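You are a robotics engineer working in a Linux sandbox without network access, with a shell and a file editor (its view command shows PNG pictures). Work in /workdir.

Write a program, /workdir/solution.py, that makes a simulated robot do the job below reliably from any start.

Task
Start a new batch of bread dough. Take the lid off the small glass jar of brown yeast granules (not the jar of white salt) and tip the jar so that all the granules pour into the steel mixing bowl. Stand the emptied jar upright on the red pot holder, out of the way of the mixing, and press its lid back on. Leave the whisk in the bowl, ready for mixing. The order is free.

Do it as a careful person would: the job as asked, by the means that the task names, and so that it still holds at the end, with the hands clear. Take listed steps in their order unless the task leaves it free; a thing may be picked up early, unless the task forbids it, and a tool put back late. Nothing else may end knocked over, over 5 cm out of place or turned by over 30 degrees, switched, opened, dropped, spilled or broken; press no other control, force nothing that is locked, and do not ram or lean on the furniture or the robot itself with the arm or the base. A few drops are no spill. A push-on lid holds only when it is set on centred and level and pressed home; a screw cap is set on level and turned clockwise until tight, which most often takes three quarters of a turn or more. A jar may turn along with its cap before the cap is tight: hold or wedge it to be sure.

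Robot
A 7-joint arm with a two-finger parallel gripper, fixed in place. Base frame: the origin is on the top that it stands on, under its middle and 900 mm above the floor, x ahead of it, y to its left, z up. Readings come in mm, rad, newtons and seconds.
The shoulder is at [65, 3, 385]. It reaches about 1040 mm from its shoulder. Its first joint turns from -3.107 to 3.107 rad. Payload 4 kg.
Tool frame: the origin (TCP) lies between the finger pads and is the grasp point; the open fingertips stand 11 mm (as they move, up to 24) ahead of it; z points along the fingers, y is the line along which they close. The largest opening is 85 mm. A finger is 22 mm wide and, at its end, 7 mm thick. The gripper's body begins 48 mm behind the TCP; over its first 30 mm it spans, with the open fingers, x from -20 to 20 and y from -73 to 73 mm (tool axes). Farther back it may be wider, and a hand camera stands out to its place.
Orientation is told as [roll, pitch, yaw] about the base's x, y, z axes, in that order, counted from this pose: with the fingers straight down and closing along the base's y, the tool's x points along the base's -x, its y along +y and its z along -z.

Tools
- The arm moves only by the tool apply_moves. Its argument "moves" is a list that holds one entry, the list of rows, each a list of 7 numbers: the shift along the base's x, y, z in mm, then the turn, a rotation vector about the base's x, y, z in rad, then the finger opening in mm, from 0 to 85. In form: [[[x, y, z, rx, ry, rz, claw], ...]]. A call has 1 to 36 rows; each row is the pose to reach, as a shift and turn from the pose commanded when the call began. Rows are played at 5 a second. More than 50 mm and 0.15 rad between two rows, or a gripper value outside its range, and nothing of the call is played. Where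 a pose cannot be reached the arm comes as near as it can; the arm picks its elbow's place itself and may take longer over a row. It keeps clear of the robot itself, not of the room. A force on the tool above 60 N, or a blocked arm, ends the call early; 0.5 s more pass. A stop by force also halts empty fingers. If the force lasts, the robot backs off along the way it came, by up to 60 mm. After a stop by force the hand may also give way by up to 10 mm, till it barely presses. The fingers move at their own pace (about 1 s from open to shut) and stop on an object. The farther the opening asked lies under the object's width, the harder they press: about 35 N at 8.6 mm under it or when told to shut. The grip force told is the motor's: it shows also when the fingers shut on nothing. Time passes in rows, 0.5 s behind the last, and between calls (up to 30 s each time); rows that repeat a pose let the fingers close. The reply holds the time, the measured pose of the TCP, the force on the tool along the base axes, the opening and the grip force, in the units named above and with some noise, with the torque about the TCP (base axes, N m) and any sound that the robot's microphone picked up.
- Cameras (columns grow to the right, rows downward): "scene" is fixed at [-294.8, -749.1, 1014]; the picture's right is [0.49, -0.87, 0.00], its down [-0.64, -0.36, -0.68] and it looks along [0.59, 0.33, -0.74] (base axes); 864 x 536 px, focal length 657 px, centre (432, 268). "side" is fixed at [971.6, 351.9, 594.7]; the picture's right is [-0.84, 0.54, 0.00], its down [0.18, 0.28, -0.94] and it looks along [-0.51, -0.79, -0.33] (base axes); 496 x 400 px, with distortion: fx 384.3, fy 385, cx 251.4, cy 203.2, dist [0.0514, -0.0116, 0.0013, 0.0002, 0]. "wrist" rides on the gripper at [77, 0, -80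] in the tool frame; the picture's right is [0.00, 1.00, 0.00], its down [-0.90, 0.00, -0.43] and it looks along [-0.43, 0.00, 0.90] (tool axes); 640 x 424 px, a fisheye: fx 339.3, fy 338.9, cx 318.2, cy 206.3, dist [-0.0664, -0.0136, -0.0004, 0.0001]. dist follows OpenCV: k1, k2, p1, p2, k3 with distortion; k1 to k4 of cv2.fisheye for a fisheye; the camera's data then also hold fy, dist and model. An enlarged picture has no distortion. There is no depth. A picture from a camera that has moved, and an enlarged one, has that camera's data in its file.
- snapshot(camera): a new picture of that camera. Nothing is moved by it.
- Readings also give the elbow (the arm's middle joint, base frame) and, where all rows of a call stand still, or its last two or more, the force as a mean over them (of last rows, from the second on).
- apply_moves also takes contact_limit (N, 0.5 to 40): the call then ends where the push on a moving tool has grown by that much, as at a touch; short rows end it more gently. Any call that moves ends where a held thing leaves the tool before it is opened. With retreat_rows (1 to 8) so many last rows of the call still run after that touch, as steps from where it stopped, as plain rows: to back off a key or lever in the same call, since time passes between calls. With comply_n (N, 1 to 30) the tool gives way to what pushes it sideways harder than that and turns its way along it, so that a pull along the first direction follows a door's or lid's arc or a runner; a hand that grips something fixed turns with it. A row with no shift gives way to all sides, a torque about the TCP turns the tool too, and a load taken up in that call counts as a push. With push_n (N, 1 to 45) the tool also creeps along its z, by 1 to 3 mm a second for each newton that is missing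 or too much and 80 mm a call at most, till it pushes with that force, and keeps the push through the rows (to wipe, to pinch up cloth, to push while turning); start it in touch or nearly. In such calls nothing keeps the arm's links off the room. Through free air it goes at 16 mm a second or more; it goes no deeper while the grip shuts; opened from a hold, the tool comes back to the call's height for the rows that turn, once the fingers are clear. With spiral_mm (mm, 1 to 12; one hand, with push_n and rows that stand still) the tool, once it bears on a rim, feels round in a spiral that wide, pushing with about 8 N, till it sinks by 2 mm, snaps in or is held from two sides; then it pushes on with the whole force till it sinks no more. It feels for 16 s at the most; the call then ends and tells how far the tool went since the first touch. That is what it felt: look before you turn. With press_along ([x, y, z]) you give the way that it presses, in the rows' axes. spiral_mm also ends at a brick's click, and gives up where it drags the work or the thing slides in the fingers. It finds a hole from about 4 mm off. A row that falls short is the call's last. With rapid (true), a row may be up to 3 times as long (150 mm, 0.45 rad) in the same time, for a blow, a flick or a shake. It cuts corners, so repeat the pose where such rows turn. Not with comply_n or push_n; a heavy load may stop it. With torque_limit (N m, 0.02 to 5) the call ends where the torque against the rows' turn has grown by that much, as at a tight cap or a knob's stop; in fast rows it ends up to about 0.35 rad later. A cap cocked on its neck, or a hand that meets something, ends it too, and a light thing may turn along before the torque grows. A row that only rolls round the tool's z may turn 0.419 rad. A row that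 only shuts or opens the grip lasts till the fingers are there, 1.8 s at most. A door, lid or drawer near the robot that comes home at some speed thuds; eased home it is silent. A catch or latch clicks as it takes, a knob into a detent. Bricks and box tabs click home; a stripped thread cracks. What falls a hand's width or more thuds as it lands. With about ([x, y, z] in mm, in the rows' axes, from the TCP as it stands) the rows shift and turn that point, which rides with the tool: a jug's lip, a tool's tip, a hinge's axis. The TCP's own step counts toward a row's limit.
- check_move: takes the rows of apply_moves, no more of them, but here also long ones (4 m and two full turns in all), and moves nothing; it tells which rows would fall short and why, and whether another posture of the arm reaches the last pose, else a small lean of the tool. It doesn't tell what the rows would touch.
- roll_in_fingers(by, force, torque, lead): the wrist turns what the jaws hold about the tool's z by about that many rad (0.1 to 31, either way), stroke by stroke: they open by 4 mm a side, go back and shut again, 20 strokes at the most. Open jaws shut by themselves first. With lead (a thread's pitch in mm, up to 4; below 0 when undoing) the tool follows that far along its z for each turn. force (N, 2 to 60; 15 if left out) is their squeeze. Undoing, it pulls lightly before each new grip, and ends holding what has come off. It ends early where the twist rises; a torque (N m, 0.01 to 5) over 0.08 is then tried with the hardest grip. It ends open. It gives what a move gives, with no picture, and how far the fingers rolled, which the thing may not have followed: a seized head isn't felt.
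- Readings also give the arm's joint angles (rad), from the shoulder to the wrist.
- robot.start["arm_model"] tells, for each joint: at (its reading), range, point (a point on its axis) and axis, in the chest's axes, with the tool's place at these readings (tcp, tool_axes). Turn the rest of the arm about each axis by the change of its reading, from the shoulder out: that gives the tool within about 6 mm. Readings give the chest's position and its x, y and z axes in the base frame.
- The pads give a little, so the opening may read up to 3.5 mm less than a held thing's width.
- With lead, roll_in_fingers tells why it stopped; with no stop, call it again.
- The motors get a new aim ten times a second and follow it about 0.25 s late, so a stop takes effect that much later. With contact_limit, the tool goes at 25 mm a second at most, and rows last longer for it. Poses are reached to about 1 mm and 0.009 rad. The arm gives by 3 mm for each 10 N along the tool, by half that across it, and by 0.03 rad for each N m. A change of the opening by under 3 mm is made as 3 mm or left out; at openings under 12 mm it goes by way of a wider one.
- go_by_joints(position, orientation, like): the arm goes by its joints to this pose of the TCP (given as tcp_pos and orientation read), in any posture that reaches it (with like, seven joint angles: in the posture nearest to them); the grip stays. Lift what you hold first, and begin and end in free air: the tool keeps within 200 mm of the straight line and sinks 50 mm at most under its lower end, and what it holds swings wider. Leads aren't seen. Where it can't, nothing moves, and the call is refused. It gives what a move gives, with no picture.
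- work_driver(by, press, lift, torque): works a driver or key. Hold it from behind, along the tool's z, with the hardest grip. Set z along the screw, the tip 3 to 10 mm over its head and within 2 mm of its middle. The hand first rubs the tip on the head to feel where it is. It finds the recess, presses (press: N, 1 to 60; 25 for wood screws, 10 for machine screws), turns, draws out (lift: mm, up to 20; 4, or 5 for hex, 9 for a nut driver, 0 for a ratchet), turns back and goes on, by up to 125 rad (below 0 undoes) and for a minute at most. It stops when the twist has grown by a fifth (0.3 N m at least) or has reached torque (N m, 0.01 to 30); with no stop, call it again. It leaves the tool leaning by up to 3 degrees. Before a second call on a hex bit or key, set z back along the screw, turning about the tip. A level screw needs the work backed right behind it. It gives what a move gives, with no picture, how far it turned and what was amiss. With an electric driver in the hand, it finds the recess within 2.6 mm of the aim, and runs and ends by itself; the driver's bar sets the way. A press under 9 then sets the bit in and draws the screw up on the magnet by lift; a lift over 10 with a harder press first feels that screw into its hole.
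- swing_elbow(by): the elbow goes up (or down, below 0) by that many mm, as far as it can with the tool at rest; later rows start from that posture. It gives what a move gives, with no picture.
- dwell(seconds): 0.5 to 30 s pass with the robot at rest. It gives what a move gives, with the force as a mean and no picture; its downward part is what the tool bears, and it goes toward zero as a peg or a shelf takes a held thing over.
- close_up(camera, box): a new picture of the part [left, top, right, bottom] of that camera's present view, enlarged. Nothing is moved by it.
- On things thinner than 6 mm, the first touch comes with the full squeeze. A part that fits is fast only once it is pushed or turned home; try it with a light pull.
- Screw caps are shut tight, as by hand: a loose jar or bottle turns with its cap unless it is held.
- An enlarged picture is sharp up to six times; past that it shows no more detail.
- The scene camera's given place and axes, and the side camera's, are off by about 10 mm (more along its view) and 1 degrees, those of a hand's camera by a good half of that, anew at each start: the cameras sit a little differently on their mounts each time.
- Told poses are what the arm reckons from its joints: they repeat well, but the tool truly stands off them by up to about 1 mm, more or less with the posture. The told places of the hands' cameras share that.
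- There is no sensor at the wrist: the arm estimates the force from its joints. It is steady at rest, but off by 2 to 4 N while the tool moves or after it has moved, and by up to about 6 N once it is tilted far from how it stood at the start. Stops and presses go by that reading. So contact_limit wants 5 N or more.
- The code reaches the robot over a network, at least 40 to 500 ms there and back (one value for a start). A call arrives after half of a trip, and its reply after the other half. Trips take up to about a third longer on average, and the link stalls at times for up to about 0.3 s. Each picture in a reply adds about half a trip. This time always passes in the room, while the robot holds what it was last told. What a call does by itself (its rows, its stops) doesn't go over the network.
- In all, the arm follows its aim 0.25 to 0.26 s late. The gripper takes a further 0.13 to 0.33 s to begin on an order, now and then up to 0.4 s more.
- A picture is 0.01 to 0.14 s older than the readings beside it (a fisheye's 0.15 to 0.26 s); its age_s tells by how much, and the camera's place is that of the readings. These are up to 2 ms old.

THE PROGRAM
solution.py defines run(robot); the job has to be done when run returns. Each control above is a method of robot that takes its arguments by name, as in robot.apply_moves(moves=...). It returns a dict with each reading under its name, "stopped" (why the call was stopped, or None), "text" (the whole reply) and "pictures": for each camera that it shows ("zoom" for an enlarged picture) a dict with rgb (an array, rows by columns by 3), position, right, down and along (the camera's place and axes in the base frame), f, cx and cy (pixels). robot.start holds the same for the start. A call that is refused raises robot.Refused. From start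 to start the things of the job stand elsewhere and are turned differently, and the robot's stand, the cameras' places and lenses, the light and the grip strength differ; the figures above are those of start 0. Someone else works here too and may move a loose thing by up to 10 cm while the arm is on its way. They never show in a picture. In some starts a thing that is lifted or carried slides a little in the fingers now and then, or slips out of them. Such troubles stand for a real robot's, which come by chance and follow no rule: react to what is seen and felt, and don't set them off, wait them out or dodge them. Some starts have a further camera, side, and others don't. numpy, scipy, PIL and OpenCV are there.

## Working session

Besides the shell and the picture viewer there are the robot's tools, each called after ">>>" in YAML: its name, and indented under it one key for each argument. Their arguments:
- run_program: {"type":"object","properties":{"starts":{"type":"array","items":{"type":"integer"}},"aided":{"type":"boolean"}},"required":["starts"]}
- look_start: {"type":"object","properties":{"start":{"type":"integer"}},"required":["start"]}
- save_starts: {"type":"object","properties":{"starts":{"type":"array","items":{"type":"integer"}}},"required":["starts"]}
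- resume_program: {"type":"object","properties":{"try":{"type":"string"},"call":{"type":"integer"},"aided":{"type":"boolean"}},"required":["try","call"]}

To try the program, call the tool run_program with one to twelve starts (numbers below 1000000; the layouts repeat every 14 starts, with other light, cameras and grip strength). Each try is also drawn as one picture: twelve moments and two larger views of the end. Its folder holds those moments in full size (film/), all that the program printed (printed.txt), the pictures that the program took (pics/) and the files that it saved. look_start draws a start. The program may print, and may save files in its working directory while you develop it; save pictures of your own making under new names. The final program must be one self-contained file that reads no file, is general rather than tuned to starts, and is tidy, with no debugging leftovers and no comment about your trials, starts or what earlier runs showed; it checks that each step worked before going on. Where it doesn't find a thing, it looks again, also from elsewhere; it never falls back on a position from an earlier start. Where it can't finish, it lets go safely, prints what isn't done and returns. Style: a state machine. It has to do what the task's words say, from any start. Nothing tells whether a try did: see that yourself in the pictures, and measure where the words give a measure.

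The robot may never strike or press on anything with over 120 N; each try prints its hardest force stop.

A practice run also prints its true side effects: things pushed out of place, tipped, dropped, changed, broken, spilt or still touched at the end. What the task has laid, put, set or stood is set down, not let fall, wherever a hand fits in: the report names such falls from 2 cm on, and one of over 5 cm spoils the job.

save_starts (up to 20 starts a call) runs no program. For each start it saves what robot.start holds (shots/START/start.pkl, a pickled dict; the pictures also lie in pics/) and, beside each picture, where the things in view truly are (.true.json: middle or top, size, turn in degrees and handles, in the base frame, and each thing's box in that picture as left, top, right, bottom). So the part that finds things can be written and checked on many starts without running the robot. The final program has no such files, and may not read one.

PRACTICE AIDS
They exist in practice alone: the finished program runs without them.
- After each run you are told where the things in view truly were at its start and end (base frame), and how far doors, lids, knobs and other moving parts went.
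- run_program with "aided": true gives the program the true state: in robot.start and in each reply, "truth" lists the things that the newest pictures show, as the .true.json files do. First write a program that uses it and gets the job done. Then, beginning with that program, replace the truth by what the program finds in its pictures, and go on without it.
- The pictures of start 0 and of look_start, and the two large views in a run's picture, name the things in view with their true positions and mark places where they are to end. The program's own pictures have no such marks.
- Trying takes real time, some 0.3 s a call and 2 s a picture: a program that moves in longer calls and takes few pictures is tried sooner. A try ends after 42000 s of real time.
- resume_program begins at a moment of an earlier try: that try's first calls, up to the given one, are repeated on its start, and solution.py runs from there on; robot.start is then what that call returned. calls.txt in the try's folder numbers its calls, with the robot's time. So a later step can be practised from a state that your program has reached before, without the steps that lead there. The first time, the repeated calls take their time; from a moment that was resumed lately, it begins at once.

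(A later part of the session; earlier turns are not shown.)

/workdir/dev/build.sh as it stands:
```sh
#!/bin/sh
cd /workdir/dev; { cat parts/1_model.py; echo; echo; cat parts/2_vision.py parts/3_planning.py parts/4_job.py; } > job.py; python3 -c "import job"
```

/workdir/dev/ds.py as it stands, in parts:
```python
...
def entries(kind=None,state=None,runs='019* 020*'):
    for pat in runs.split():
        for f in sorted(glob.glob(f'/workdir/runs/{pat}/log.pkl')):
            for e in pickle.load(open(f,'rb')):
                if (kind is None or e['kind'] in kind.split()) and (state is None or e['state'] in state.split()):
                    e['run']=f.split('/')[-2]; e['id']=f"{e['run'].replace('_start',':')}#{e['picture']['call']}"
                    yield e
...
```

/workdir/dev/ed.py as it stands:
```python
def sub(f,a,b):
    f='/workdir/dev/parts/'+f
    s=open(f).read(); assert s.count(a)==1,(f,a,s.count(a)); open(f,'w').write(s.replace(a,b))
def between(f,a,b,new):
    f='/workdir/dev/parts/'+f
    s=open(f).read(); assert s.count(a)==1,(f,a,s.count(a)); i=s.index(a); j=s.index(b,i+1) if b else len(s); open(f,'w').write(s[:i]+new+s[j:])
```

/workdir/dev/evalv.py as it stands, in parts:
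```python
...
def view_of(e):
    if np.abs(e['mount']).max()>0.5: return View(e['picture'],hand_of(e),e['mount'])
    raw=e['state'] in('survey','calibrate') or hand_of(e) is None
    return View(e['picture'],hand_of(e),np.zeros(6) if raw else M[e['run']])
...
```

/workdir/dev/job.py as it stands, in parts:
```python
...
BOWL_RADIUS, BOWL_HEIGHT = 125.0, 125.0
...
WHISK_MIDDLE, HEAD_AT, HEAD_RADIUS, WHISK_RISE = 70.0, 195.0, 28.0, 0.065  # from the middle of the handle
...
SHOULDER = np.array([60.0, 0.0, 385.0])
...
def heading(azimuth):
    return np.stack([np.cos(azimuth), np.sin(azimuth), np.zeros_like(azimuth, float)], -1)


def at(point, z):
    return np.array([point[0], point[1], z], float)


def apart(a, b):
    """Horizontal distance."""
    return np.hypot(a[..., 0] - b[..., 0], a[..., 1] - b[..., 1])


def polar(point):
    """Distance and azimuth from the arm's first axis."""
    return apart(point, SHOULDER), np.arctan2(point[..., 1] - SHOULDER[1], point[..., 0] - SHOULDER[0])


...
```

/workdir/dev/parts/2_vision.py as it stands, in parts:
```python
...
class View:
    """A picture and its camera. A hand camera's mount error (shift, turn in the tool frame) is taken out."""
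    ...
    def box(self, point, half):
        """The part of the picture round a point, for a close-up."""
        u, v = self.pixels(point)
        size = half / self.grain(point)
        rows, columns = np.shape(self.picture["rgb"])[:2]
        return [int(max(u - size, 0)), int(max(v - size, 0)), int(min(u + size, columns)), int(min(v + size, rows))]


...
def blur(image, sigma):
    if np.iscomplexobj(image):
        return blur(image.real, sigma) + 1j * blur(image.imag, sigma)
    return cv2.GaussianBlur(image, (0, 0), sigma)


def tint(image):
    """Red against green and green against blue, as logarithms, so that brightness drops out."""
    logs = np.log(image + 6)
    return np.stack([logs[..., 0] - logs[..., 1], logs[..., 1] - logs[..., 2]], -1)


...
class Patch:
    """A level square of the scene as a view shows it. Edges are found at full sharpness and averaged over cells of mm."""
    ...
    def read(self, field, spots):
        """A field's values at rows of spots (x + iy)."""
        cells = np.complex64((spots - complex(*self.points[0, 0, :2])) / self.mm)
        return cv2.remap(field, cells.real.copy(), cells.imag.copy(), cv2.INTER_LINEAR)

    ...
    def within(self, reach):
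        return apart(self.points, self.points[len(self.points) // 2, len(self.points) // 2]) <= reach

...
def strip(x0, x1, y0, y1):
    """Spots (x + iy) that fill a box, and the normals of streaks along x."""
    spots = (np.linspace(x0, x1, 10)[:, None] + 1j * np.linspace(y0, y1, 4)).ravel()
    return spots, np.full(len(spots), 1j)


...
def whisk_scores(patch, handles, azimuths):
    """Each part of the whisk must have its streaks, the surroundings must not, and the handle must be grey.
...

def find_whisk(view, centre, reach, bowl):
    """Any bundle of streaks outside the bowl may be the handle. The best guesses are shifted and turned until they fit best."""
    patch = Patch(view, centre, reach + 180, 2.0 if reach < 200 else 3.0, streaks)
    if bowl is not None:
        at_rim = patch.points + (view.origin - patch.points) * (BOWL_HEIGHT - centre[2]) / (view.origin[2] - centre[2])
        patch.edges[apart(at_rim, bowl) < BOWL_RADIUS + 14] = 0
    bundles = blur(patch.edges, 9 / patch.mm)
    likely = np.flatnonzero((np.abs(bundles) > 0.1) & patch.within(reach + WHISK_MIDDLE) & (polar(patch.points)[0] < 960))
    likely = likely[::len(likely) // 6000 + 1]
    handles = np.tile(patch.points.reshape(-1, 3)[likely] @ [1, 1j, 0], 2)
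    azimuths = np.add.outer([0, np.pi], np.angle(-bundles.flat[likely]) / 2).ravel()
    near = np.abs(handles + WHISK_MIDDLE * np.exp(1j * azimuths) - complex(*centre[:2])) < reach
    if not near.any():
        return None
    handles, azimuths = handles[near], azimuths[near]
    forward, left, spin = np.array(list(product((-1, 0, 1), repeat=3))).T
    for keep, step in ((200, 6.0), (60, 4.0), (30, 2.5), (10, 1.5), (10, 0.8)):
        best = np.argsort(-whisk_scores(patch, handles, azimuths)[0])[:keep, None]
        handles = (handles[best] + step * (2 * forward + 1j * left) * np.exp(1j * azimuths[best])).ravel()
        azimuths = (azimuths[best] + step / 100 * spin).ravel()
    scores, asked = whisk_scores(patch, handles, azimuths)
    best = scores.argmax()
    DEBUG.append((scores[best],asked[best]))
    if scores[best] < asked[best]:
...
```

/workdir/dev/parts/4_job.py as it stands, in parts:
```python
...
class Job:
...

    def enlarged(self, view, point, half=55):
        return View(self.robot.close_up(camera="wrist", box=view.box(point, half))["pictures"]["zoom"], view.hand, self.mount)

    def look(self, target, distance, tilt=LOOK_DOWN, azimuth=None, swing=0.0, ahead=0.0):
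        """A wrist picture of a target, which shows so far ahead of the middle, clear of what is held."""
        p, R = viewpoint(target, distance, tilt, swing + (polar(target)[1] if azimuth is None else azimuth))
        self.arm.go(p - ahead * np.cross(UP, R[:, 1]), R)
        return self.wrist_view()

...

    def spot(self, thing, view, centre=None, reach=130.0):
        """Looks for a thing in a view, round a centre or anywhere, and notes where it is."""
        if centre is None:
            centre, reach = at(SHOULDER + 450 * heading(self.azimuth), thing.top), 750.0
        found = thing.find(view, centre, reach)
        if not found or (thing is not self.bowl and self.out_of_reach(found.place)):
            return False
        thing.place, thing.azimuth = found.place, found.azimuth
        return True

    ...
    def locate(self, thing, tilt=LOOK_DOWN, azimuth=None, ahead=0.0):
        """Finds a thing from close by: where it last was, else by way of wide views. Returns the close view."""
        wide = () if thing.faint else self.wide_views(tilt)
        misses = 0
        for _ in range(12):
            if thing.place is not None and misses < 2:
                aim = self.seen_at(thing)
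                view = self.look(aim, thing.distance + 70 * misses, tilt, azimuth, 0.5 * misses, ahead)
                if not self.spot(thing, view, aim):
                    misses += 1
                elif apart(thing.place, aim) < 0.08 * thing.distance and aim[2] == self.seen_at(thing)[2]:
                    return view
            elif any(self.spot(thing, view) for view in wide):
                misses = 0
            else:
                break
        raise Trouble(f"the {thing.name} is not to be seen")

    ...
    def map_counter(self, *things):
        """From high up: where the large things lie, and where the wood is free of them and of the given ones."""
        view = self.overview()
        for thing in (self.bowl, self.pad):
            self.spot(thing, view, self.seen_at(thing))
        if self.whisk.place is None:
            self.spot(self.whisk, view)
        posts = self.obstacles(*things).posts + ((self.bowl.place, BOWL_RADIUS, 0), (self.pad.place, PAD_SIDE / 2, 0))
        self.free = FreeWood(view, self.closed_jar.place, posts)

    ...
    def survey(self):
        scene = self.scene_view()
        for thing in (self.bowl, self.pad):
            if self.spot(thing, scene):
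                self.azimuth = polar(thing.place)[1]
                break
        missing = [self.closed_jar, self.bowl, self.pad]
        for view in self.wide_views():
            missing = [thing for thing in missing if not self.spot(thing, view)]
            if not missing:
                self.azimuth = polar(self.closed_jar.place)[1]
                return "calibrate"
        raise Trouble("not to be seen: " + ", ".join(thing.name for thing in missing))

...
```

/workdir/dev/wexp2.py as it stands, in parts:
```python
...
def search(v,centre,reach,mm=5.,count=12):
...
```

```bash
cd /workdir; sed -n 330,640p dev/parts/4_job.py; cat dev/aided.py
```

```text
            if not missing:
                self.azimuth = polar(self.closed_jar.place)[1]
                return "calibrate"
        raise Trouble("not to be seen: " + ", ".join(thing.name for thing in missing))

    def calibrate(self):
        """A slanting look shows what the jar holds. Its lid, seen in several ways, shows how the camera really sits."""
        self.locate(self.closed_jar, SIDE_GRIP)
        lid = self.seen_at(self.closed_jar)
        measures = []
        for distance, tilt, swing in ((200, 0.75, 0), (200, LOOK_DOWN, -1.2), (380, LOOK_DOWN, 0), (200, LOOK_DOWN, 1.2)):
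            aim = lid + distance * np.tan(tilt - LOOK_DOWN) * heading(self.azimuth)
            view = self.enlarged(self.look(aim, distance, tilt, swing=swing), lid)
            found = find_lid(view, lid, 18.0)
            if not found:
                raise Trouble("the lid is no longer where it was")
            measures.append((view, found.place))
        mount, misfit = fit_mount(measures, lid)
        if misfit > 2.0:
            raise Trouble(f"the views of the lid disagree by {misfit:.1f} mm")
        self.mount = mount
        return "open_jar"

    # ------------------------------------------------------------ states: opening and pouring

    def open_jar(self):
        """The jar is too light to stay down in a slow pull, so the lid is lifted quickly."""
        arm = self.arm
        self.map_counter(self.closed_jar, self.whisk)
        self.locate(self.closed_jar)
        lid = self.seen_at(self.closed_jar)
        length, lean = next(self.flicks)
        tilt = np.clip((polar(lid)[0] - FLICK_RADIUS) / HAND, -0.1, 0.55) + lean
        _, R = upright_hand(lid, tilt, self.obstacles())
        p = lid - 7 * UP - 12 * R[:, 2]
        arm.come_over(p + 70 * UP, R)
        arm.straight(p + 26 * UP, R, hold=2)
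        self.last_look(self.closed_jar, 4.0)
        if arm.lower(p, R, 8) > 4:
            raise Trouble("the fingers met something above the lid's edge")
        arm.take(self.lid)
        self.jar.place = lid
        arm.straight(arm.p + length * UP, step=150.0, hold=2, rapid=True)
        if "pop" not in arm.sounds:
            raise Trouble("the lid has not come off")
        return "park_lid"

    def park_lid(self):
        arm = self.arm
        tilt = np.arcsin(arm.taken_at[1][2, 0])
        if self.failures["park_lid"]:
            self.map_counter(self.jar, self.whisk)
        spot, azimuth = plan_parking(self.free, self.jar.place, tilt, self.obstacles(self.jar, self.whisk), arm.azimuth)
        R = hand_axes(azimuth, tilt)
        p = at(spot, LID_HEIGHT - 7) - 12 * R[:, 2]
        arm.go(at(p, 190), R)
        arm.straight(p + 18 * UP, R, step=25.0)
        if arm.lower(p - 5 * UP, R, 6) > 18:
            raise Trouble("something lies where the lid was to go")
        arm.let_go()
        self.lid.place = spot
        return "grip_jar"

    def inspect_jar(self):
        """After trouble with the lid: is it on the jar or off it?"""
        top = self.seen_at(self.closed_jar)
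        view = self.look(top, 260)
        if self.spot(self.closed_jar, view, top) or not self.spot(self.jar, view, top - LID_FLANGE * UP):
            return "open_jar"
        self.spot(self.lid, view, at(top, LID_HEIGHT), 200.0)
        return "grip_jar"

    def seek_jar(self):
        """After trouble with the open jar: it may stand or lie anywhere near where it last was."""
        last = self.jar.place
        for distance, outward in ((280, 0), (280, -130), (280, 130), (400, 0)):
            aim = last + outward * heading(polar(last)[1])
            view = self.look(at(aim, JAR_HEIGHT), distance, swing=0.4 * self.failures["seek_jar"])
            for thing, state in ((self.jar, "grip_jar"), (self.lying_jar, "right_jar")):
                if self.spot(thing, view, at(aim, thing.top), 180.0):
                    return state
        raise Trouble("the open jar is not to be seen")

    def right_jar(self):
        arm = self.arm
        self.jar.place = self.lying_jar.place
        self.map_counter(self.lid, self.whisk)
        self.locate(self.lying_jar)
        poses, stands = plan_righting(self.seen_at(self.lying_jar), self.lying_jar.azimuth, self.free,
                                      self.obstacles(self.lid, self.whisk))
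        (p, R), (goal, goal_axes) = poses[0], poses[-1]
        arm.come_over(p + 110 * UP, R, poses[::3])
        arm.straight(p + 60 * UP, R, step=25.0)
        if arm.lower(p, R, 8) > 5:
            raise Trouble("the fingers met something above the jar's side")
        arm.take(self.jar)
        arm.play(poses[1:-1])
        arm.lower(goal - 12 * UP, goal_axes, 6)
        arm.let_go()
        self.jar.place = self.lying_jar.place = goal
        return "grip_jar" if stands else "right_jar"

    def grip_jar(self):
        arm = self.arm
        self.locate(self.jar)
        foot = self.seen_at(self.jar) - JAR_HEIGHT * UP
        azimuth, R = upright_hand(foot + 40 * UP, SIDE_GRIP, self.obstacles(self.lid, self.whisk))
        p = foot + 39 * UP - 2 * R[:, 2]
        arm.come_over(p + 125 * UP - 25 * heading(azimuth), R)
        arm.straight(p + 58 * UP - 20 * heading(azimuth), R, hold=2)
        self.last_look(self.jar, 7.0)
        if arm.lower(p, R, 8) > 5:
            raise Trouble("the fingers met something above the jar's side")
        arm.take(self.jar)
        self.jar_in_hand = R.T @ (foot - arm.p), R.T
        self.done.discard("stood")
        return "stand_jar" if "poured" in self.done else "pour"

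    def pour(self):
        arm = self.arm
        self.locate(self.bowl, SIDE_GRIP)
        poses = plan_pour(self.bowl.place, *self.jar_in_hand)
        start, upright = poses[0]
        arm.go(at(self.bowl.place - 100 * heading(polar(start)[1]), TRAVEL_HEIGHT), upright)
        self.last_look(self.bowl, 15.0, must_show=False)
        arm.straight(at(start, max(start[2], TRAVEL_HEIGHT)), upright, step=25.0)
        arm.straight(start, upright, step=15.0)
        try:
            arm.play(poses[1:], hold=6)
        finally:
            if arm.held:
                reached = np.argmin([np.linalg.norm(turn_between(arm.R, R)) for _, R in poses])
                arm.play(poses[reached::-2] + poses[:1])
        self.done.add("poured")
        return "stand_jar"

    # ------------------------------------------------------------ states: putting the jar away

    def stand_jar(self):
        arm = self.arm
        self.locate(self.pad, SIDE_GRIP, plan_upright(at(self.pad.place, 52), SIDE_GRIP, self.obstacles())[0], ahead=30.0)
        spot, azimuth = plan_standing(self.pad.place, self.obstacles(self.lid), arm.azimuth)
        R = hand_axes(azimuth, SIDE_GRIP)
        p = spot - R @ self.jar_in_hand[0]
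        arm.go(at(p, 200), R)
        arm.straight(p + (JAR_SLIDE + 12) * UP, R, step=25.0, hold=2)
        self.last_look(self.pad, 25.0, must_show=False)
        if arm.lower(p - 16 * UP, R, 6) > JAR_SLIDE + 22:
            raise Trouble("something lies on the pot holder")
        arm.let_go()
        self.jar.place = spot
        return "check_jar"

    def check_jar(self):
        view = self.locate(self.jar)
        self.spot(self.pad, view, self.seen_at(self.pad))
        rim = self.seen_at(self.jar)
        if not self.on_pad(rim, JAR_RADIUS):
            print("The jar stands beside the pot holder or on its edge.")
            return "grip_jar"
        self.done.add("stood")
        if granules_left(self.enlarged(view, rim), rim):
            print("There are still granules in the jar.")
            self.done.discard("poured")
            if self.visits["pour"] < 3:
                return "grip_jar"
        return "fetch_lid"

    def fetch_lid(self):
        arm = self.arm
        self.locate(self.lid)
        top = self.seen_at(self.lid)
        azimuth, R = upright_hand(top + 8 * UP, LOOK_DOWN, self.obstacles(self.jar, self.whisk))
        p = top + (tip_drop(R, 2 * LID_RADIUS) - LID_FLANGE + 2.5) * UP - heading(azimuth)
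        arm.go(at(p, 160), R)
        arm.straight(p + 22 * UP, R, step=25.0, hold=2)
        self.last_look(self.lid, 4.0)
        if arm.lower(p, R, 8) > 4:
            raise Trouble("the fingers met something above the lid's edge")
        arm.take(self.lid)
        self.lid_in_hand = R.T @ (top - arm.p)
        return "set_lid"

    def set_lid(self):
        arm = self.arm
        azimuth, R = upright_hand(at(self.jar.place, 110), LOOK_DOWN, self.obstacles(), arm.azimuth)
        view = self.locate(self.jar, azimuth=azimuth, ahead=55.0)
        rim = self.seen_at(self.jar)
        self.spot(self.jar, self.enlarged(view, rim), rim, 8.0)
        found = find_lid(view, arm.p + arm.R @ self.lid_in_hand, 12.0)
        if not found:
            arm.put_back()
            raise Trouble("the lid has shifted in the fingers")
        p = self.seen_at(self.jar) + LID_FLANGE * UP - R @ arm.R.T @ (found.place - arm.p)
        arm.go(p + 50 * UP, R)
        arm.straight(p + 18 * UP, R, step=12.0, hold=2)
        arm.sounds = ""
        if arm.lower(p - 3 * UP, R, 8) > 9:
            raise Trouble("the lid rests on the jar's rim")
        arm.let_go()
        return "inspect_lid"

    def inspect_lid(self):
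        """Is the lid in the jar's mouth?"""
        top = self.seen_at(self.jar) + LID_FLANGE * UP
        found = find_lid(self.look(top, 200), top, 130.0)
        if not found:
            return "fetch_lid"
        self.lid.place = found.place
        return "press_lid"

    def press_lid(self):
        arm = self.arm
        _, R = upright_hand(at(self.lid.place, 125), LOOK_DOWN, self.obstacles(), arm.azimuth)
        p = at(self.lid.place, self.seen_at(self.jar)[2] + LID_FLANGE + tip_drop(R, SHUT))
        arm.go(p + 35 * UP, R)
        arm.fingers(SHUT)
        arm.straight(p + 10 * UP, R)
        arm.lower(p - 18 * UP, R, 28 if self.failures["press_lid"] == 0 else 40)
        arm.straight(p + 40 * UP, R, step=15.0)
        arm.fingers(OPEN)
        if "snap" not in arm.sounds:
            raise Trouble("the lid has not snapped in")
        self.done.add("closed")
        return "pick_whisk"

    # ------------------------------------------------------------ states: the whisk

    def pick_whisk(self):
        arm = self.arm
        self.map_counter(self.jar, self.lid)
        self.locate(self.bowl)
        self.locate(self.whisk, ahead=50.0)
        whisk, obstacles = self.lying_whisk(), self.obstacles(self.jar)
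        grips = whisk_grips(whisk, obstacles)
        state, plans = "place_whisk", [plan for grip in grips if (plan := plan_whisk_in_bowl(grip, obstacles))]
        if not plans:
            state, plans = "lay_whisk_nearer", plan_whisk_nearer(grips[:10], whisk, self.free, obstacles)
        if not plans:
            self.whisk.place = None
            raise Trouble("there is no way to take the whisk to the bowl")
        _, grip, *self.whisk_goal = sorted(plans, key=lambda plan: -plan[0])[self.failures[state] // 2 % len(plans)]
        arm.go(lifted(grip.p, grip.R, 160), grip.R, like=grip.way_to(*self.whisk_goal)[0])
        arm.straight(grip.p + 70 * UP, grip.R, step=25.0)
        arm.straight(grip.p + 40 * UP, grip.R, step=15.0, hold=2)
        self.last_look(self.whisk, 7.0)
        arm.fingers(WHISK_OPENING)
        if arm.lower(grip.p, grip.R, 8) > 5:
            raise Trouble("the fingers met something above the whisk's handle")
        arm.take(self.whisk)
        return state

    def lay_whisk_nearer(self):
        """A far bowl is reached only with an upright grip, which the arm manages only close by."""
        arm = self.arm
        p, R = self.whisk_goal
        arm.go(lifted(p, R, 160), R)
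        arm.straight(p + 20 * UP, R, step=25.0)
        if arm.lower(p - 2 * UP, R, 6) > 20:
            raise Trouble("something lies where the whisk was to go")
        arm.let_go()
        arm.rise(165)
        arm.fingers(OPEN)
        self.whisk.place = p
        return "pick_whisk"

    def place_whisk(self):
        arm = self.arm
        p, R = self.whisk_goal
        arm.go(lifted(p, R, p[2] + WHISK_LIFT), R, over=p[2] + WHISK_LIFT)
        above = arm.p
        arm.straight(above + shift_to_see(self.wrist_view(), self.seen_at(self.bowl)), R, hold=2)
        self.last_look(self.bowl, 15.0, must_show=False)
        arm.straight(above, R)
        arm.straight(p + 110 * UP, R, step=20.0)
        arm.straight(p + 30 * UP, R, step=15.0)
        if arm.lower(p, R, 7) > 20:
            raise Trouble("the whisk or the hand met something above the bowl")
        arm.fingers(WHISK_OPENING)
        arm.straight(arm.p + 10 * UP - 40 * R[:, 2], step=10.0)
        arm.rise(300)
        arm.fingers(OPEN)
        return "check_whisk"

    def check_whisk(self):
        if not whisk_in_bowl(self.locate(self.bowl), self.seen_at(self.bowl)):
            raise Trouble("the whisk is not seen in the bowl")
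        self.done.add("whisk")
        return "finish"


def run(robot):
    Job(robot).run()
# practice wrapper: finders answered from the truth, every look logged
import sys,pickle,os,time
sys.path.insert(0,'/workdir/dev')
import importlib, job as J
importlib.reload(J)
import numpy as np
np.set_printoptions(precision=1,suppress=True,linewidth=170)
USE_TRUTH=False
TOPPLE=2
LYING_TRUTH=False
class Spy:
    def __init__(s,r): s.r=r; s.start=r.start; s.Refused=r.Refused; s.T={t['name']:t for t in r.start.get('truth',[])}; s.n=0
    def __getattr__(s,k):
        f=getattr(s.r,k)
        def g(**kw):
            s.n+=1
            r=f(**kw)
            if r.get('pictures'):
                for t in r.get('truth',[]): s.T[t['name']]=t
                for p in r['pictures'].values(): p['truth']=dict(s.T); p['fresh']=[t['name'] for t in r.get('truth',[])]; p['call']=s.n
            elif r['stopped'] or 'heard' in r['text']:
                st=r['stopped'] or ''; h=' '.join(x for x in r['text'].split('\n') if 'heard' in x); print(f"[{s.n} z{r['tcp_pos'][2]} {h}]",end=' ') if 'as much as was asked' in st or not st else print('\n  !!',s.n,k,r['tcp_pos'],r['contact_force'],r['opening'],st[:160],h)
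            return r
        return g
def lid_top(T):
    j=T['dried yeast jar']['centre']
    if 'lid' in T: c=T['lid']['centre']; return np.array([c[0],c[1],c[2]+13.])
    return np.array([j[0],j[1],90.])
def run(robot):
    spy=Spy(robot); log=[]; known={'az':0.,'n':0}
    def true(kind,T,centre,reach):
        if kind=='find_pad': t=T['pot holder']; return J.Sighting(J.at(t['centre'],12),np.radians(t['yaw']))
        if kind=='find_lying_jar':
            t=T['dried yeast jar']; return J.Sighting(J.at(t['centre'],34.3),known['az']) if t['tilt']>45 else None
        if kind=='find_open_jar' and T['dried yeast jar']['tilt']>45: return None
        if kind=='find_bowl': return J.Sighting(J.at(T['steel mixing bowl']['centre'],125))
        if kind=='find_whisk':
            t=T['whisk']; a=np.radians(t['yaw']); return J.Sighting(np.array(t['handles'][0])+70*J.heading(a),a)
        if kind in('find_lid','find_closed_jar'):
            p=lid_top(T) if kind=='find_lid' or 'pop' in job.arm.sounds else J.at(T['dried yeast jar']['centre'],90)
            return J.Sighting(p) if abs(p[2]-centre[2])<14 else None
        c=T['dried yeast jar']['centre']; return J.Sighting(J.at(c,c[2]+37))
    def patch(kind):
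        real=getattr(J,kind)
        def f(view,centre,reach,*more):
            T=view.picture['truth']; t=true(kind,T,centre,reach)
            log.append(dict(kind=kind,state=job.state,picture=view.picture,hand=view.hand,centre=centre,reach=reach,true=t and (t.place,t.azimuth),tcp=job.arm.p,mount=job.mount,more=more))
            if USE_TRUTH or (LYING_TRUTH and kind=='find_lying_jar'): return t
            r=real(view,centre,reach,*more)
            if (r is None)!=(t is None) or (r and J.apart(r.place,t.place)>(30 if view.doubt and reach<200 else 3.5 if reach<200 and kind not in('find_pad','find_bowl','find_whisk') else (22 if reach<200 else 65))): print('\n   DIFF',view.picture['call'],job.state,kind,reach,r and r.place,t and t.place)
            return r
        setattr(J,kind,f)
    for k in 'find_pad find_bowl find_lid find_closed_jar find_open_jar find_whisk find_lying_jar'.split(): patch(k)
    def patch2(kind,answer):
        real=getattr(J,kind)
        def f(view,*a):
            log.append(dict(kind=kind,state=job.state,picture=view.picture,hand=view.hand,args=a,mount=job.mount)); return answer(view.picture['truth']) if USE_TRUTH else real(view,*a)
        setattr(J,kind,f)
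    patch2('granules_left',lambda T:False); patch2('whisk_in_bowl',lambda T:T['whisk']['centre'][2]>50)
    job=J.Job(spy)
    rng=np.random.default_rng(int(np.asarray(robot.start['pictures']['scene']['rgb']).sum()))
    real_pour,real_plan=job.pour,J.plan_righting
    def plan(jar,mouth,*a):
        poses,stands=real_plan(jar,mouth,*a)
        known['next']=mouth+J.turn_between(poses[0][1],poses[-1][1])[2]; known['stands']=stands
        print('stands' if stands else 'turns',end=' ')
        return poses,stands
    J.plan_righting=plan
    real_right=job.right_jar
    def right():
        r=real_right(); known['az']=known['next']; return r
    job.right_jar=right
    def pour():
        if known['n']>=TOPPLE: return real_pour()
        known['n']+=1; arm=job.arm; c=job.jar.place; radial=J.polar(c)[1]; a0=arm.azimuth
        az=rng.uniform(-2.6,2.6); c=J.at(J.SHOULDER+min(J.polar(c)[0],680)*J.heading(radial),0)
        arm.straight(arm.p+60*J.UP); arm.straight(J.at(c,110),J.hand_axes(radial,0.0))
        arm.play([(J.at(c,110),J.hand_axes(radial+az*t,0.0)) for t in np.linspace(0,1,28)])
        arm.lower(J.at(c,45),arm.R,6); arm.let_go(); known['az']=radial+az; job.jar.place=c+rng.uniform(-60,60,3); print(f'laid {np.degrees(az):.0f}',end=' ')
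        job.visits.clear(); arm.rise()
        return 'seek_jar'
    job.pour=pour
    def wrap(name):
        f=getattr(job,name)
        def g():
            print(name[:9],end=' ')
            return f()
        setattr(job,name,g)
    for name in job.AFTER_TROUBLE: wrap(name)
    try: job.run()
    finally: pickle.dump(log,open('log.pkl','wb')); print('mount',job.mount*[1,1,1,57.3,57.3,57.3])
```

```bash
cd /workdir/dev; cat evalv.py; cat ds.py; cat ed.py; cat tr.py; ls ../runs | tail -20; ls ../runs | wc -l; df -h /workdir | tail -1
```

```text
from ds import *
from job import *
import job, time, collections
M=pickle.load(open('/tmp/mounts.pkl','rb'))
def view_of(e):
    if np.abs(e['mount']).max()>0.5: return View(e['picture'],hand_of(e),e['mount'])
    raw=e['state'] in('survey','calibrate') or hand_of(e) is None
    return View(e['picture'],hand_of(e),np.zeros(6) if raw else M[e['run']])
def more(e): return e.get('more') or ((at(e['picture']['truth']['steel mixing bowl']['centre'],125),) if e['kind']=='find_whisk' else ())
def evaluate(kind,runs=ALL,tol=3,state=None,fn=None,extra=None):
    S=collections.defaultdict(list); bad=[]
    for e in entries(kind,state,runs):
        v=view_of(e); job.DEBUG.clear(); t0=time.time(); r=(fn or getattr(job,kind))(v,e['centre'],e['reach'],*more(e)); dt=time.time()-t0
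        sc=100*job.DEBUG[0][0] if job.DEBUG and np.ndim(job.DEBUG[0][0])==0 else 0
        t=e['true']; key=(e['state'],e['reach'],'scene' if v.hand is None else int(round((v.origin[2]-e['centre'][2])/50)*50))
        if r is None or t is None:
            S[key].append((np.nan,)*3+(dt,sc) if (r is None)!=(t is None) else (0,0,0,dt,sc))
            if (r is None)!=(t is None): bad.append((e,v,r,list(job.DEBUG)))
            continue
        d=apart(r.place,t[0]); per=np.pi/2 if kind=='find_pad' else 2*np.pi
        S[key].append((d,r.place[2]-t[0][2],np.degrees((r.azimuth-t[1]+per/2)%per-per/2),dt,sc))
        if d>(tol if not v.doubt else 30): bad.append((e,v,r,list(job.DEBUG)))
    for k,a in sorted(S.items(),key=str):
        a=np.array(a); ok=a[~np.isnan(a[:,0])]
        print(k,'n',len(a),'miss',len(a)-len(ok),*(('xy',np.percentile(ok[:,0],[50,90,100]),'z',np.percentile(ok[:,1],[0,50,100]),'az',np.percentile(ok[:,2],[0,50,100])) if len(ok) else ()),'t',round(a[:,3].max(),1),'score',np.percentile(a[:,4],[0,10,50]))
    for e,v,r,D in bad[:14]: print('  BAD',e['id'],e['state'],r and r.place,e['true'] and e['true'][0],*[np.hstack([x*100 if np.ndim(x)==0 else x for x in d]) for d in D[:1]])
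    return bad
def show(bad,out='/tmp/v/a.png',cols=4,h=300):
    ims=[]
    for e,v,r,D in bad:
        im=np.ascontiguousarray(e['picture']['rgb']).copy()
        for p,c in ((r and r.place,(255,0,255)),(e['true'] and e['true'][0],(0,255,0))):
            if p is not None: cv2.drawMarker(im,tuple(int(x) for x in v.pixels(p)),c,0,14,1)
        ims.append(im)
    sheet(ims,cols,out,[b[0]['id'] for b in bad],h)
def scores(kind,runs=ALL,state=None,tol=10):
    S=collections.defaultdict(list)
    for e in entries(kind,state,runs):
        v=view_of(e); job.DEBUG.clear(); r=getattr(job,kind)(v,e['centre'],e['reach'])
        key=(e['state'],e['reach'],'scene' if v.hand is None else int(round((v.origin[2]-e['centre'][2])/50)*50))
        S[key].append(job.DEBUG[0][0] if job.DEBUG else 0)
    for k,a in sorted(S.items(),key=str): print(k,np.round(np.percentile(a,[0,10,50,100])*100))
import pickle,glob,numpy as np,cv2,sys
sys.path.insert(0,'/workdir/dev')
np.set_printoptions(precision=1,suppress=True,linewidth=170)
def entries(kind=None,state=None,runs='019* 020*'):
    for pat in runs.split():
        for f in sorted(glob.glob(f'/workdir/runs/{pat}/log.pkl')):
            for e in pickle.load(open(f,'rb')):
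                if (kind is None or e['kind'] in kind.split()) and (state is None or e['state'] in state.split()):
                    e['run']=f.split('/')[-2]; e['id']=f"{e['run'].replace('_start',':')}#{e['picture']['call']}"
                    yield e
def sheet(ims,cols,out,labels=None,h=None):
    tiles=[]
    for i,im in enumerate(ims):
        im=np.clip(im,0,255).astype(np.uint8)
        if im.ndim==2: im=np.dstack([im]*3)
        if h: s=h/im.shape[0]; im=cv2.resize(im,None,fx=s,fy=s,interpolation=cv2.INTER_AREA if s<1 else cv2.INTER_CUBIC)
        im=np.ascontiguousarray(im)
        if labels: cv2.putText(im,labels[i],(3,12),0,0.4,(0,255,0),1)
        tiles.append(im)
    H=max(t.shape[0] for t in tiles); tiles=[np.pad(t,((0,H-t.shape[0]),(0,0),(0,0))) for t in tiles]
    rows=[np.hstack(tiles[i:i+cols]) for i in range(0,len(tiles),cols)]; W=max(r.shape[1] for r in rows)
    cv2.imwrite(out,np.vstack([np.pad(r,((0,0),(0,W-r.shape[1]),(0,0))) for r in rows])[...,::-1])
ALL='019* 020* 024* 027* 028*'
def hand_of(e):
    if 'hand' in e: return e['hand']
    if e['picture'].get('model')!='fisheye' and e['picture']['rgb'].shape[1]!=640: return None
    if 'tcp' not in e:
        return (np.array(e['picture']['position'])-e['tool']@np.array([77,0,-80.]),e['tool'],85.)
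    return e['tcp'],e['tool'],{'pour':68,'stand_jar':68,'set_lid':69,'place_whisk':21}.get(e['state'],85.)
def sub(f,a,b):
    f='/workdir/dev/parts/'+f
    s=open(f).read(); assert s.count(a)==1,(f,a,s.count(a)); open(f,'w').write(s.replace(a,b))
def between(f,a,b,new):
    f='/workdir/dev/parts/'+f
    s=open(f).read(); assert s.count(a)==1,(f,a,s.count(a)); i=s.index(a); j=s.index(b,i+1) if b else len(s); open(f,'w').write(s[:i]+new+s[j:])
import sys,pickle,numpy as np
np.set_printoptions(precision=1,suppress=True,linewidth=170)
log=pickle.load(open(f'/workdir/runs/{sys.argv[1]}/log.pkl','rb')); last=None
for e in log:
    p=e['picture']
    if p['call']==last: continue
    last=p['call']; T=p['truth']
    if len(sys.argv)>2 and not int(sys.argv[2])<=last<=int(sys.argv[3]): continue
    print(last,e['state'],e.get('tcp'),*[f"{n[-5:]}{T[n]['centre']}t{T[n]['tilt']}y{T[n]['yaw']:.0f}" for n in ('dried yeast jar','lid','whisk','steel mixing bowl') if n in p['fresh']])
030_start117
030_start118
030_start119
030_start120
030_start121
030_start122
030_start123
030_start124
030_start125
030_start126
031_start127
031_start128
031_start131
031_start134
032_start129
032_start133
032_start135
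032_start136
032_start139
032_start140
95
/dev/vda        252G  4.7G   77G   6% /
```

```bash
cd /workdir/dev; cat wexp2.py; ls -la /tmp/mounts.pkl /tmp/v | head
```

```text
from wexp import *
# parts: (s0,s1,t0,t1)
def part(s0,s1,t0,t1,step=2.5):
    s,t=np.meshgrid(np.arange(s0,s1+.1,step),np.arange(t0,t1+.1,step)); return (s-70+1j*t).ravel()
def both(p): return np.r_[p,p.conj()]
along=np.arange(62.,233,2); W=np.interp(along,[60,100,140,175,200,218,228,233],[3,11,21.5,27,26,20,11,0])
def wire(k,lo,hi,off=0):
    tg=1+1j*k*np.gradient(W,along); n=1j*tg/abs(tg)*np.sign(k); m=(along>=lo)&(along<=hi)
    return (along-70+1j*k*W+off*n)[m],(n**2)[m]
def cat(*ps): return np.concatenate([p[0] for p in ps]),np.concatenate([p[1] for p in ps])
def par(p): return p,-np.ones(len(p),complex)
PARTS=dict(handle=par(part(-52,58,-7.5,7.5)),
 fan=cat(*[wire(k,65,130) for k in(-.8,-.3,.3,.8)]),
 left=cat(*[wire(k,130,215) for k in(.5,.75,.95)]),right=cat(*[wire(-k,130,215) for k in(.5,.75,.95)]),
 tip=cat(*[wire(k,215,233,-2) for k in(-.95,.95)]),
 hsl=par(part(-52,90,20,32)),hsr=par(part(-52,90,20,32).conj()),
 osl=cat(*[wire(1,110,215,d) for d in(10,14,18)]),osr=cat(*[wire(-1,110,215,d) for d in(10,14,18)]),
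 butt=par(part(-95,-70,-8,8)),beyond=par(part(245,270,-12,12)))
def kern(spots,vals,mm,half):
    k=np.zeros((2*half+1,)*2,complex); np.add.at(k,(np.rint(spots.imag/mm).astype(int)+half,np.rint(spots.real/mm).astype(int)+half),vals); return k
def feats(F,mm,origin,pos,az):
    "F: dict of fields; pos complex"
    E,seen,col=F; out=[]
    for name,(sp,n2) in PARTS.items():
        q=(pos+sp*np.exp(1j*az)-origin)/mm; i=np.clip(np.rint(q.imag).astype(int),0,len(E)-1); j=np.clip(np.rint(q.real).astype(int),0,len(E)-1)
        e=E[i,j]*np.conj(n2*np.exp(2j*az)); s=seen[i,j].mean()
        out.append((e.real.mean()/max(s,.2),np.abs(e).mean()/max(s,.2),s,col[i,j].mean()))
    return np.array(out)
WT=dict(handle=1.0,fan=.6,left=.5,right=.5,tip=.25,hsl=-.5,hsr=-.5,osl=-.4,osr=-.4,butt=-.3,beyond=-.3)
def search(v,centre,reach,mm=5.,count=12):
    P,im,seen,E=edges_of(v,centre,reach+180,mm,[0.003,8],1.5)
    col=np.linalg.norm(tint(im),axis=-1)
    best=np.full(seen.shape,-9.,np.float32); baz=np.zeros(seen.shape)
    sp=np.concatenate([PARTS[k][0] for k in WT]); w=np.concatenate([np.full(len(PARTS[k][0]),WT[k]/len(PARTS[k][0])) for k in WT]); n2=np.concatenate([PARTS[k][1] for k in WT])
    half=int(205/mm)+2
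    for az in np.radians(np.arange(0,360,5)):
        r=np.exp(1j*az); k=kern(sp*r,np.where(w>0,w,w/2)*n2*r*r,mm,half); km=kern(sp*r,np.where(w>0,0,w/2),mm,half).real
        f=lambda a,k:cv2.filter2D(np.float32(a),-1,np.float32(k),borderType=cv2.BORDER_CONSTANT)
        s=f(E.real,k.real)+f(E.imag,k.imag)+f(np.abs(E),km)
        baz[s>best]=az; best=np.maximum(best,s)
    best[apart(P,centre)>reach]=-9
    top=(best==cv2.dilate(best,np.ones((7,7))))&(best>0)
    C=sorted(zip(best[top],P[top].tolist(),baz[top]),reverse=True)[:count]
    o=P[0,0,0]+1j*P[0,0,1]
    return [(s,np.array(p),a,feats((E,seen,col),mm,o,p[0]+1j*p[1],a)) for s,p,a in C]
if __name__=='__main__':
  R=[]; seen=set()
  for e in entries('find_whisk',None,'028* 027* 020* 024*'):
    v=view_of(e); p,a=e['true']; h=int(round(v.origin[2]/100)); key=(e['run'].split('start')[1],h,*np.round(p[:2]/20))
    if key in seen: continue
    seen.add(key)
    C=search(v,e['centre'],e['reach'])
    ok=[apart(c[1],p)<30 and abs(wrap(c[2]-a))<0.15 for c in C]
    near=[apart(c[1],p)<60 for c in C]
    t=max([c[0] for c,o in zip(C,ok) if o],default=0); f=max([c[0] for c,o in zip(C,ok) if not o],default=0)
    print(e['id'],h,f'{t:.2f} {f:.2f}','<<<' if t<f*1.1 else '',end=' | ')
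    R.append((e['id'],h,C,ok))
  pickle.dump(R,open('/tmp/wR.pkl','wb'))
-rw-r--r-- 1 agent agent 3463 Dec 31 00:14 /tmp/mounts.pkl

/tmp/v:
total 3884
drwxr-xr-x 2 agent agent    4096 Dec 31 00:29 .
drwxrwxrwt 6 root  root     4096 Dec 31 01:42 ..
-rw-r--r-- 1 agent agent 2579347 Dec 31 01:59 a.png
-rw-r--r-- 1 agent agent 1385288 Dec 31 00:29 b.png
```

```bash
cd /workdir/dev; export PYTHONPATH=.:$PYTHONPATH; rm -rf parts_v3; cp -r parts parts_v3; cat > /tmp/e1.py <<'EOF'
from ed import *
between('2_vision.py','def find_whisk(view, centre, reach, bowl):','    forward, left, spin = np.array(list(product',
'''def whisk_candidates(view, centre, reach, bowl):
    """Any bundle of streaks outside the bowl may be the handle. Returns the patch, handles (x + iy) and azimuths."""
    patch = Patch(view, centre, reach + 180, 2.0 if reach < 200 else 3.0, streaks)
    at_rim = patch.points + (view.origin - patch.points) * (BOWL_HEIGHT - centre[2]) / (view.origin[2] - centre[2])
    patch.edges[apart(at_rim, bowl) < BOWL_RADIUS + 14] = 0
    bundles = blur(patch.edges, 9 / patch.mm)
    workable = (polar(patch.points)[0] > 250) & (polar(patch.points)[0] < 960)
    likely = np.flatnonzero((np.abs(bundles) > 0.1) & patch.within(reach + WHISK_MIDDLE) & workable)
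    likely = likely[::len(likely) // 6000 + 1]
    handles = np.tile(patch.points.reshape(-1, 3)[likely] @ [1, 1j, 0], 2)
    azimuths = np.add.outer([0, np.pi], np.angle(-bundles.flat[likely]) / 2).ravel()
    near = np.abs(handles + WHISK_MIDDLE * np.exp(1j * azimuths) - complex(*centre[:2])) < reach
    return patch, handles[near], azimuths[near]


def guess_whisk(view, centre, reach, bowl):
    """The likeliest places of the whisk in a view from afar. A line between two colours is less likely."""
    patch, handles, azimuths = whisk_candidates(view, centre, reach, bowl)
    if len(handles) == 0:
        return
    spin = np.exp(1j * azimuths)
    left, right = (patch.read(tint(patch.image), handles[:, None] + strip(-52, 90, 17 * side, 29 * side)[0] * spin[:, None])
                   for side in (1, -1))
    scores = whisk_scores(patch, handles, azimuths)[0] - np.linalg.norm((left - right).mean(1), axis=-1)
    middles = handles + WHISK_MIDDLE * spin
    for _ in range(4):
        best = middles[scores.argmax()]
        yield np.array([best.real, best.imag, centre[2]])
        scores[np.abs(middles - best) < 110] = -np.inf


def find_whisk(view, centre, reach, bowl):
    """The best candidates are shifted and turned until they fit best."""
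    patch, handles, azimuths = whisk_candidates(view, centre, reach, bowl)
    if len(handles) == 0:
        return None
''')
between('4_job.py','    def enlarged(self, view, point, half=55):','    def look(self',
'''    def enlarged(self, view, point, half=55):
        zoom = self.robot.close_up(camera="wrist" if view.hand else "scene", box=view.box(point, half))["pictures"]["zoom"]
        return View(zoom, view.hand, self.mount) if view.hand else View(zoom)

''')
between('4_job.py','    def spot(self, thing, view, centre=None, reach=130.0):','        found = thing.find(view, centre, reach)\n        if not found or',
'''    def search(self, thing, view):
        """Looks for a thing anywhere in a wide view. The whisk is too fine for that, so its likely places are enlarged."""
        centre = at(SHOULDER + 450 * heading(self.azimuth), thing.top)
        if thing is not self.whisk:
            return self.spot(thing, view, centre, 750.0)
        return any(self.spot(thing, self.enlarged(view, place, 200), place, 80.0)
                   for place in guess_whisk(view, centre, 750.0, self.bowl.place))

    def spot(self, thing, view, centre, reach=130.0):
        """Looks for a thing round a centre, and notes where it is."""
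''')
sub('4_job.py','elif any(self.spot(thing, view) for view in wide):','elif any(self.search(thing, view) for view in wide):')
sub('4_job.py','            self.spot(self.whisk, view)\n','            self.search(self.whisk, view)\n')
sub('4_job.py','            if self.spot(thing, scene):','            if self.search(thing, scene):')
sub('4_job.py','if not self.spot(thing, view)]','if not self.search(thing, view)]')
EOF
python3 /tmp/e1.py && sh build.sh && cat > /tmp/t1.py <<'EOF'
from evalv import *
R=[]
for e in entries('find_whisk',None,'028* 029* 030* 031* 032*'):
    if e['reach']<200: continue
    v=view_of(e); t0=time.time(); G=list(guess_whisk(v,e['centre'],e['reach'],at(e['picture']['truth']['steel mixing bowl']['centre'],125)))
    d=[apart(g,e['true'][0]) for g in G]
    k=[i for i,x in enumerate(d) if x<80]
    print(e['id'],'scene' if v.hand is None else '',k[:1],round(min(d)),round(time.time()-t0,1),end=' | ')
EOF
python3 /tmp/t1.py
```

```text
028:100#4  [0] 20 0.7 | 028:104#4  [0] 7 0.6 | 028:105#4  [0] 2 0.5 | 028:110#4  [0] 32 0.5 | 028:111#4  [0] 23 0.5 | 028:99#4  [0] 5 0.5 | 029:113#4  [0] 24 0.5 | 029:114#4  [0] 20 0.5 | 029:115#4  [0] 21 0.5 | 029:115#139  [0] 8 0.5 | 029:116#4  [0] 22 0.5 | 030:117#28  [0] 10 0.5 | 030:118#28  [0] 13 0.6 | 030:119#28  [0] 25 0.5 | 030:120#30  [0] 31 0.5 | 030:121#30  [0] 9 0.6 | 030:122#28  [0] 17 0.5 | 030:123#30  [0] 24 0.5 | 030:124#28  [0] 8 0.5 | 030:125#30  [0] 2 0.5 | 030:126#31  [0] 7 0.6 | 031:127#28  [0] 15 0.5 | 031:128#30  [0] 15 0.5 | 031:131#28  [0] 8 0.6 | 031:134#30  [0] 8 0.5 | 031:134#313  [0] 19 0.6 | 031:134#314 scene [0] 38 0.4 | 032:129#30  [0] 20 0.5 | 032:129#219  [0] 23 0.6 | 032:129#226 scene [] 380 0.3 | 032:133#29  [0] 7 0.6 | 032:135#30  [0] 13 0.5 | 032:136#28  [0] 17 0.6 | 032:139#30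  [0] 9 0.5 | 032:140#30  [0] 6 0.6 | 
```

```bash
cd /workdir; sed -i 's/^TOPPLE=2/TOPPLE=0/' dev/aided.py; cp dev/aided.py solution.py
```

```text
(no output)
```

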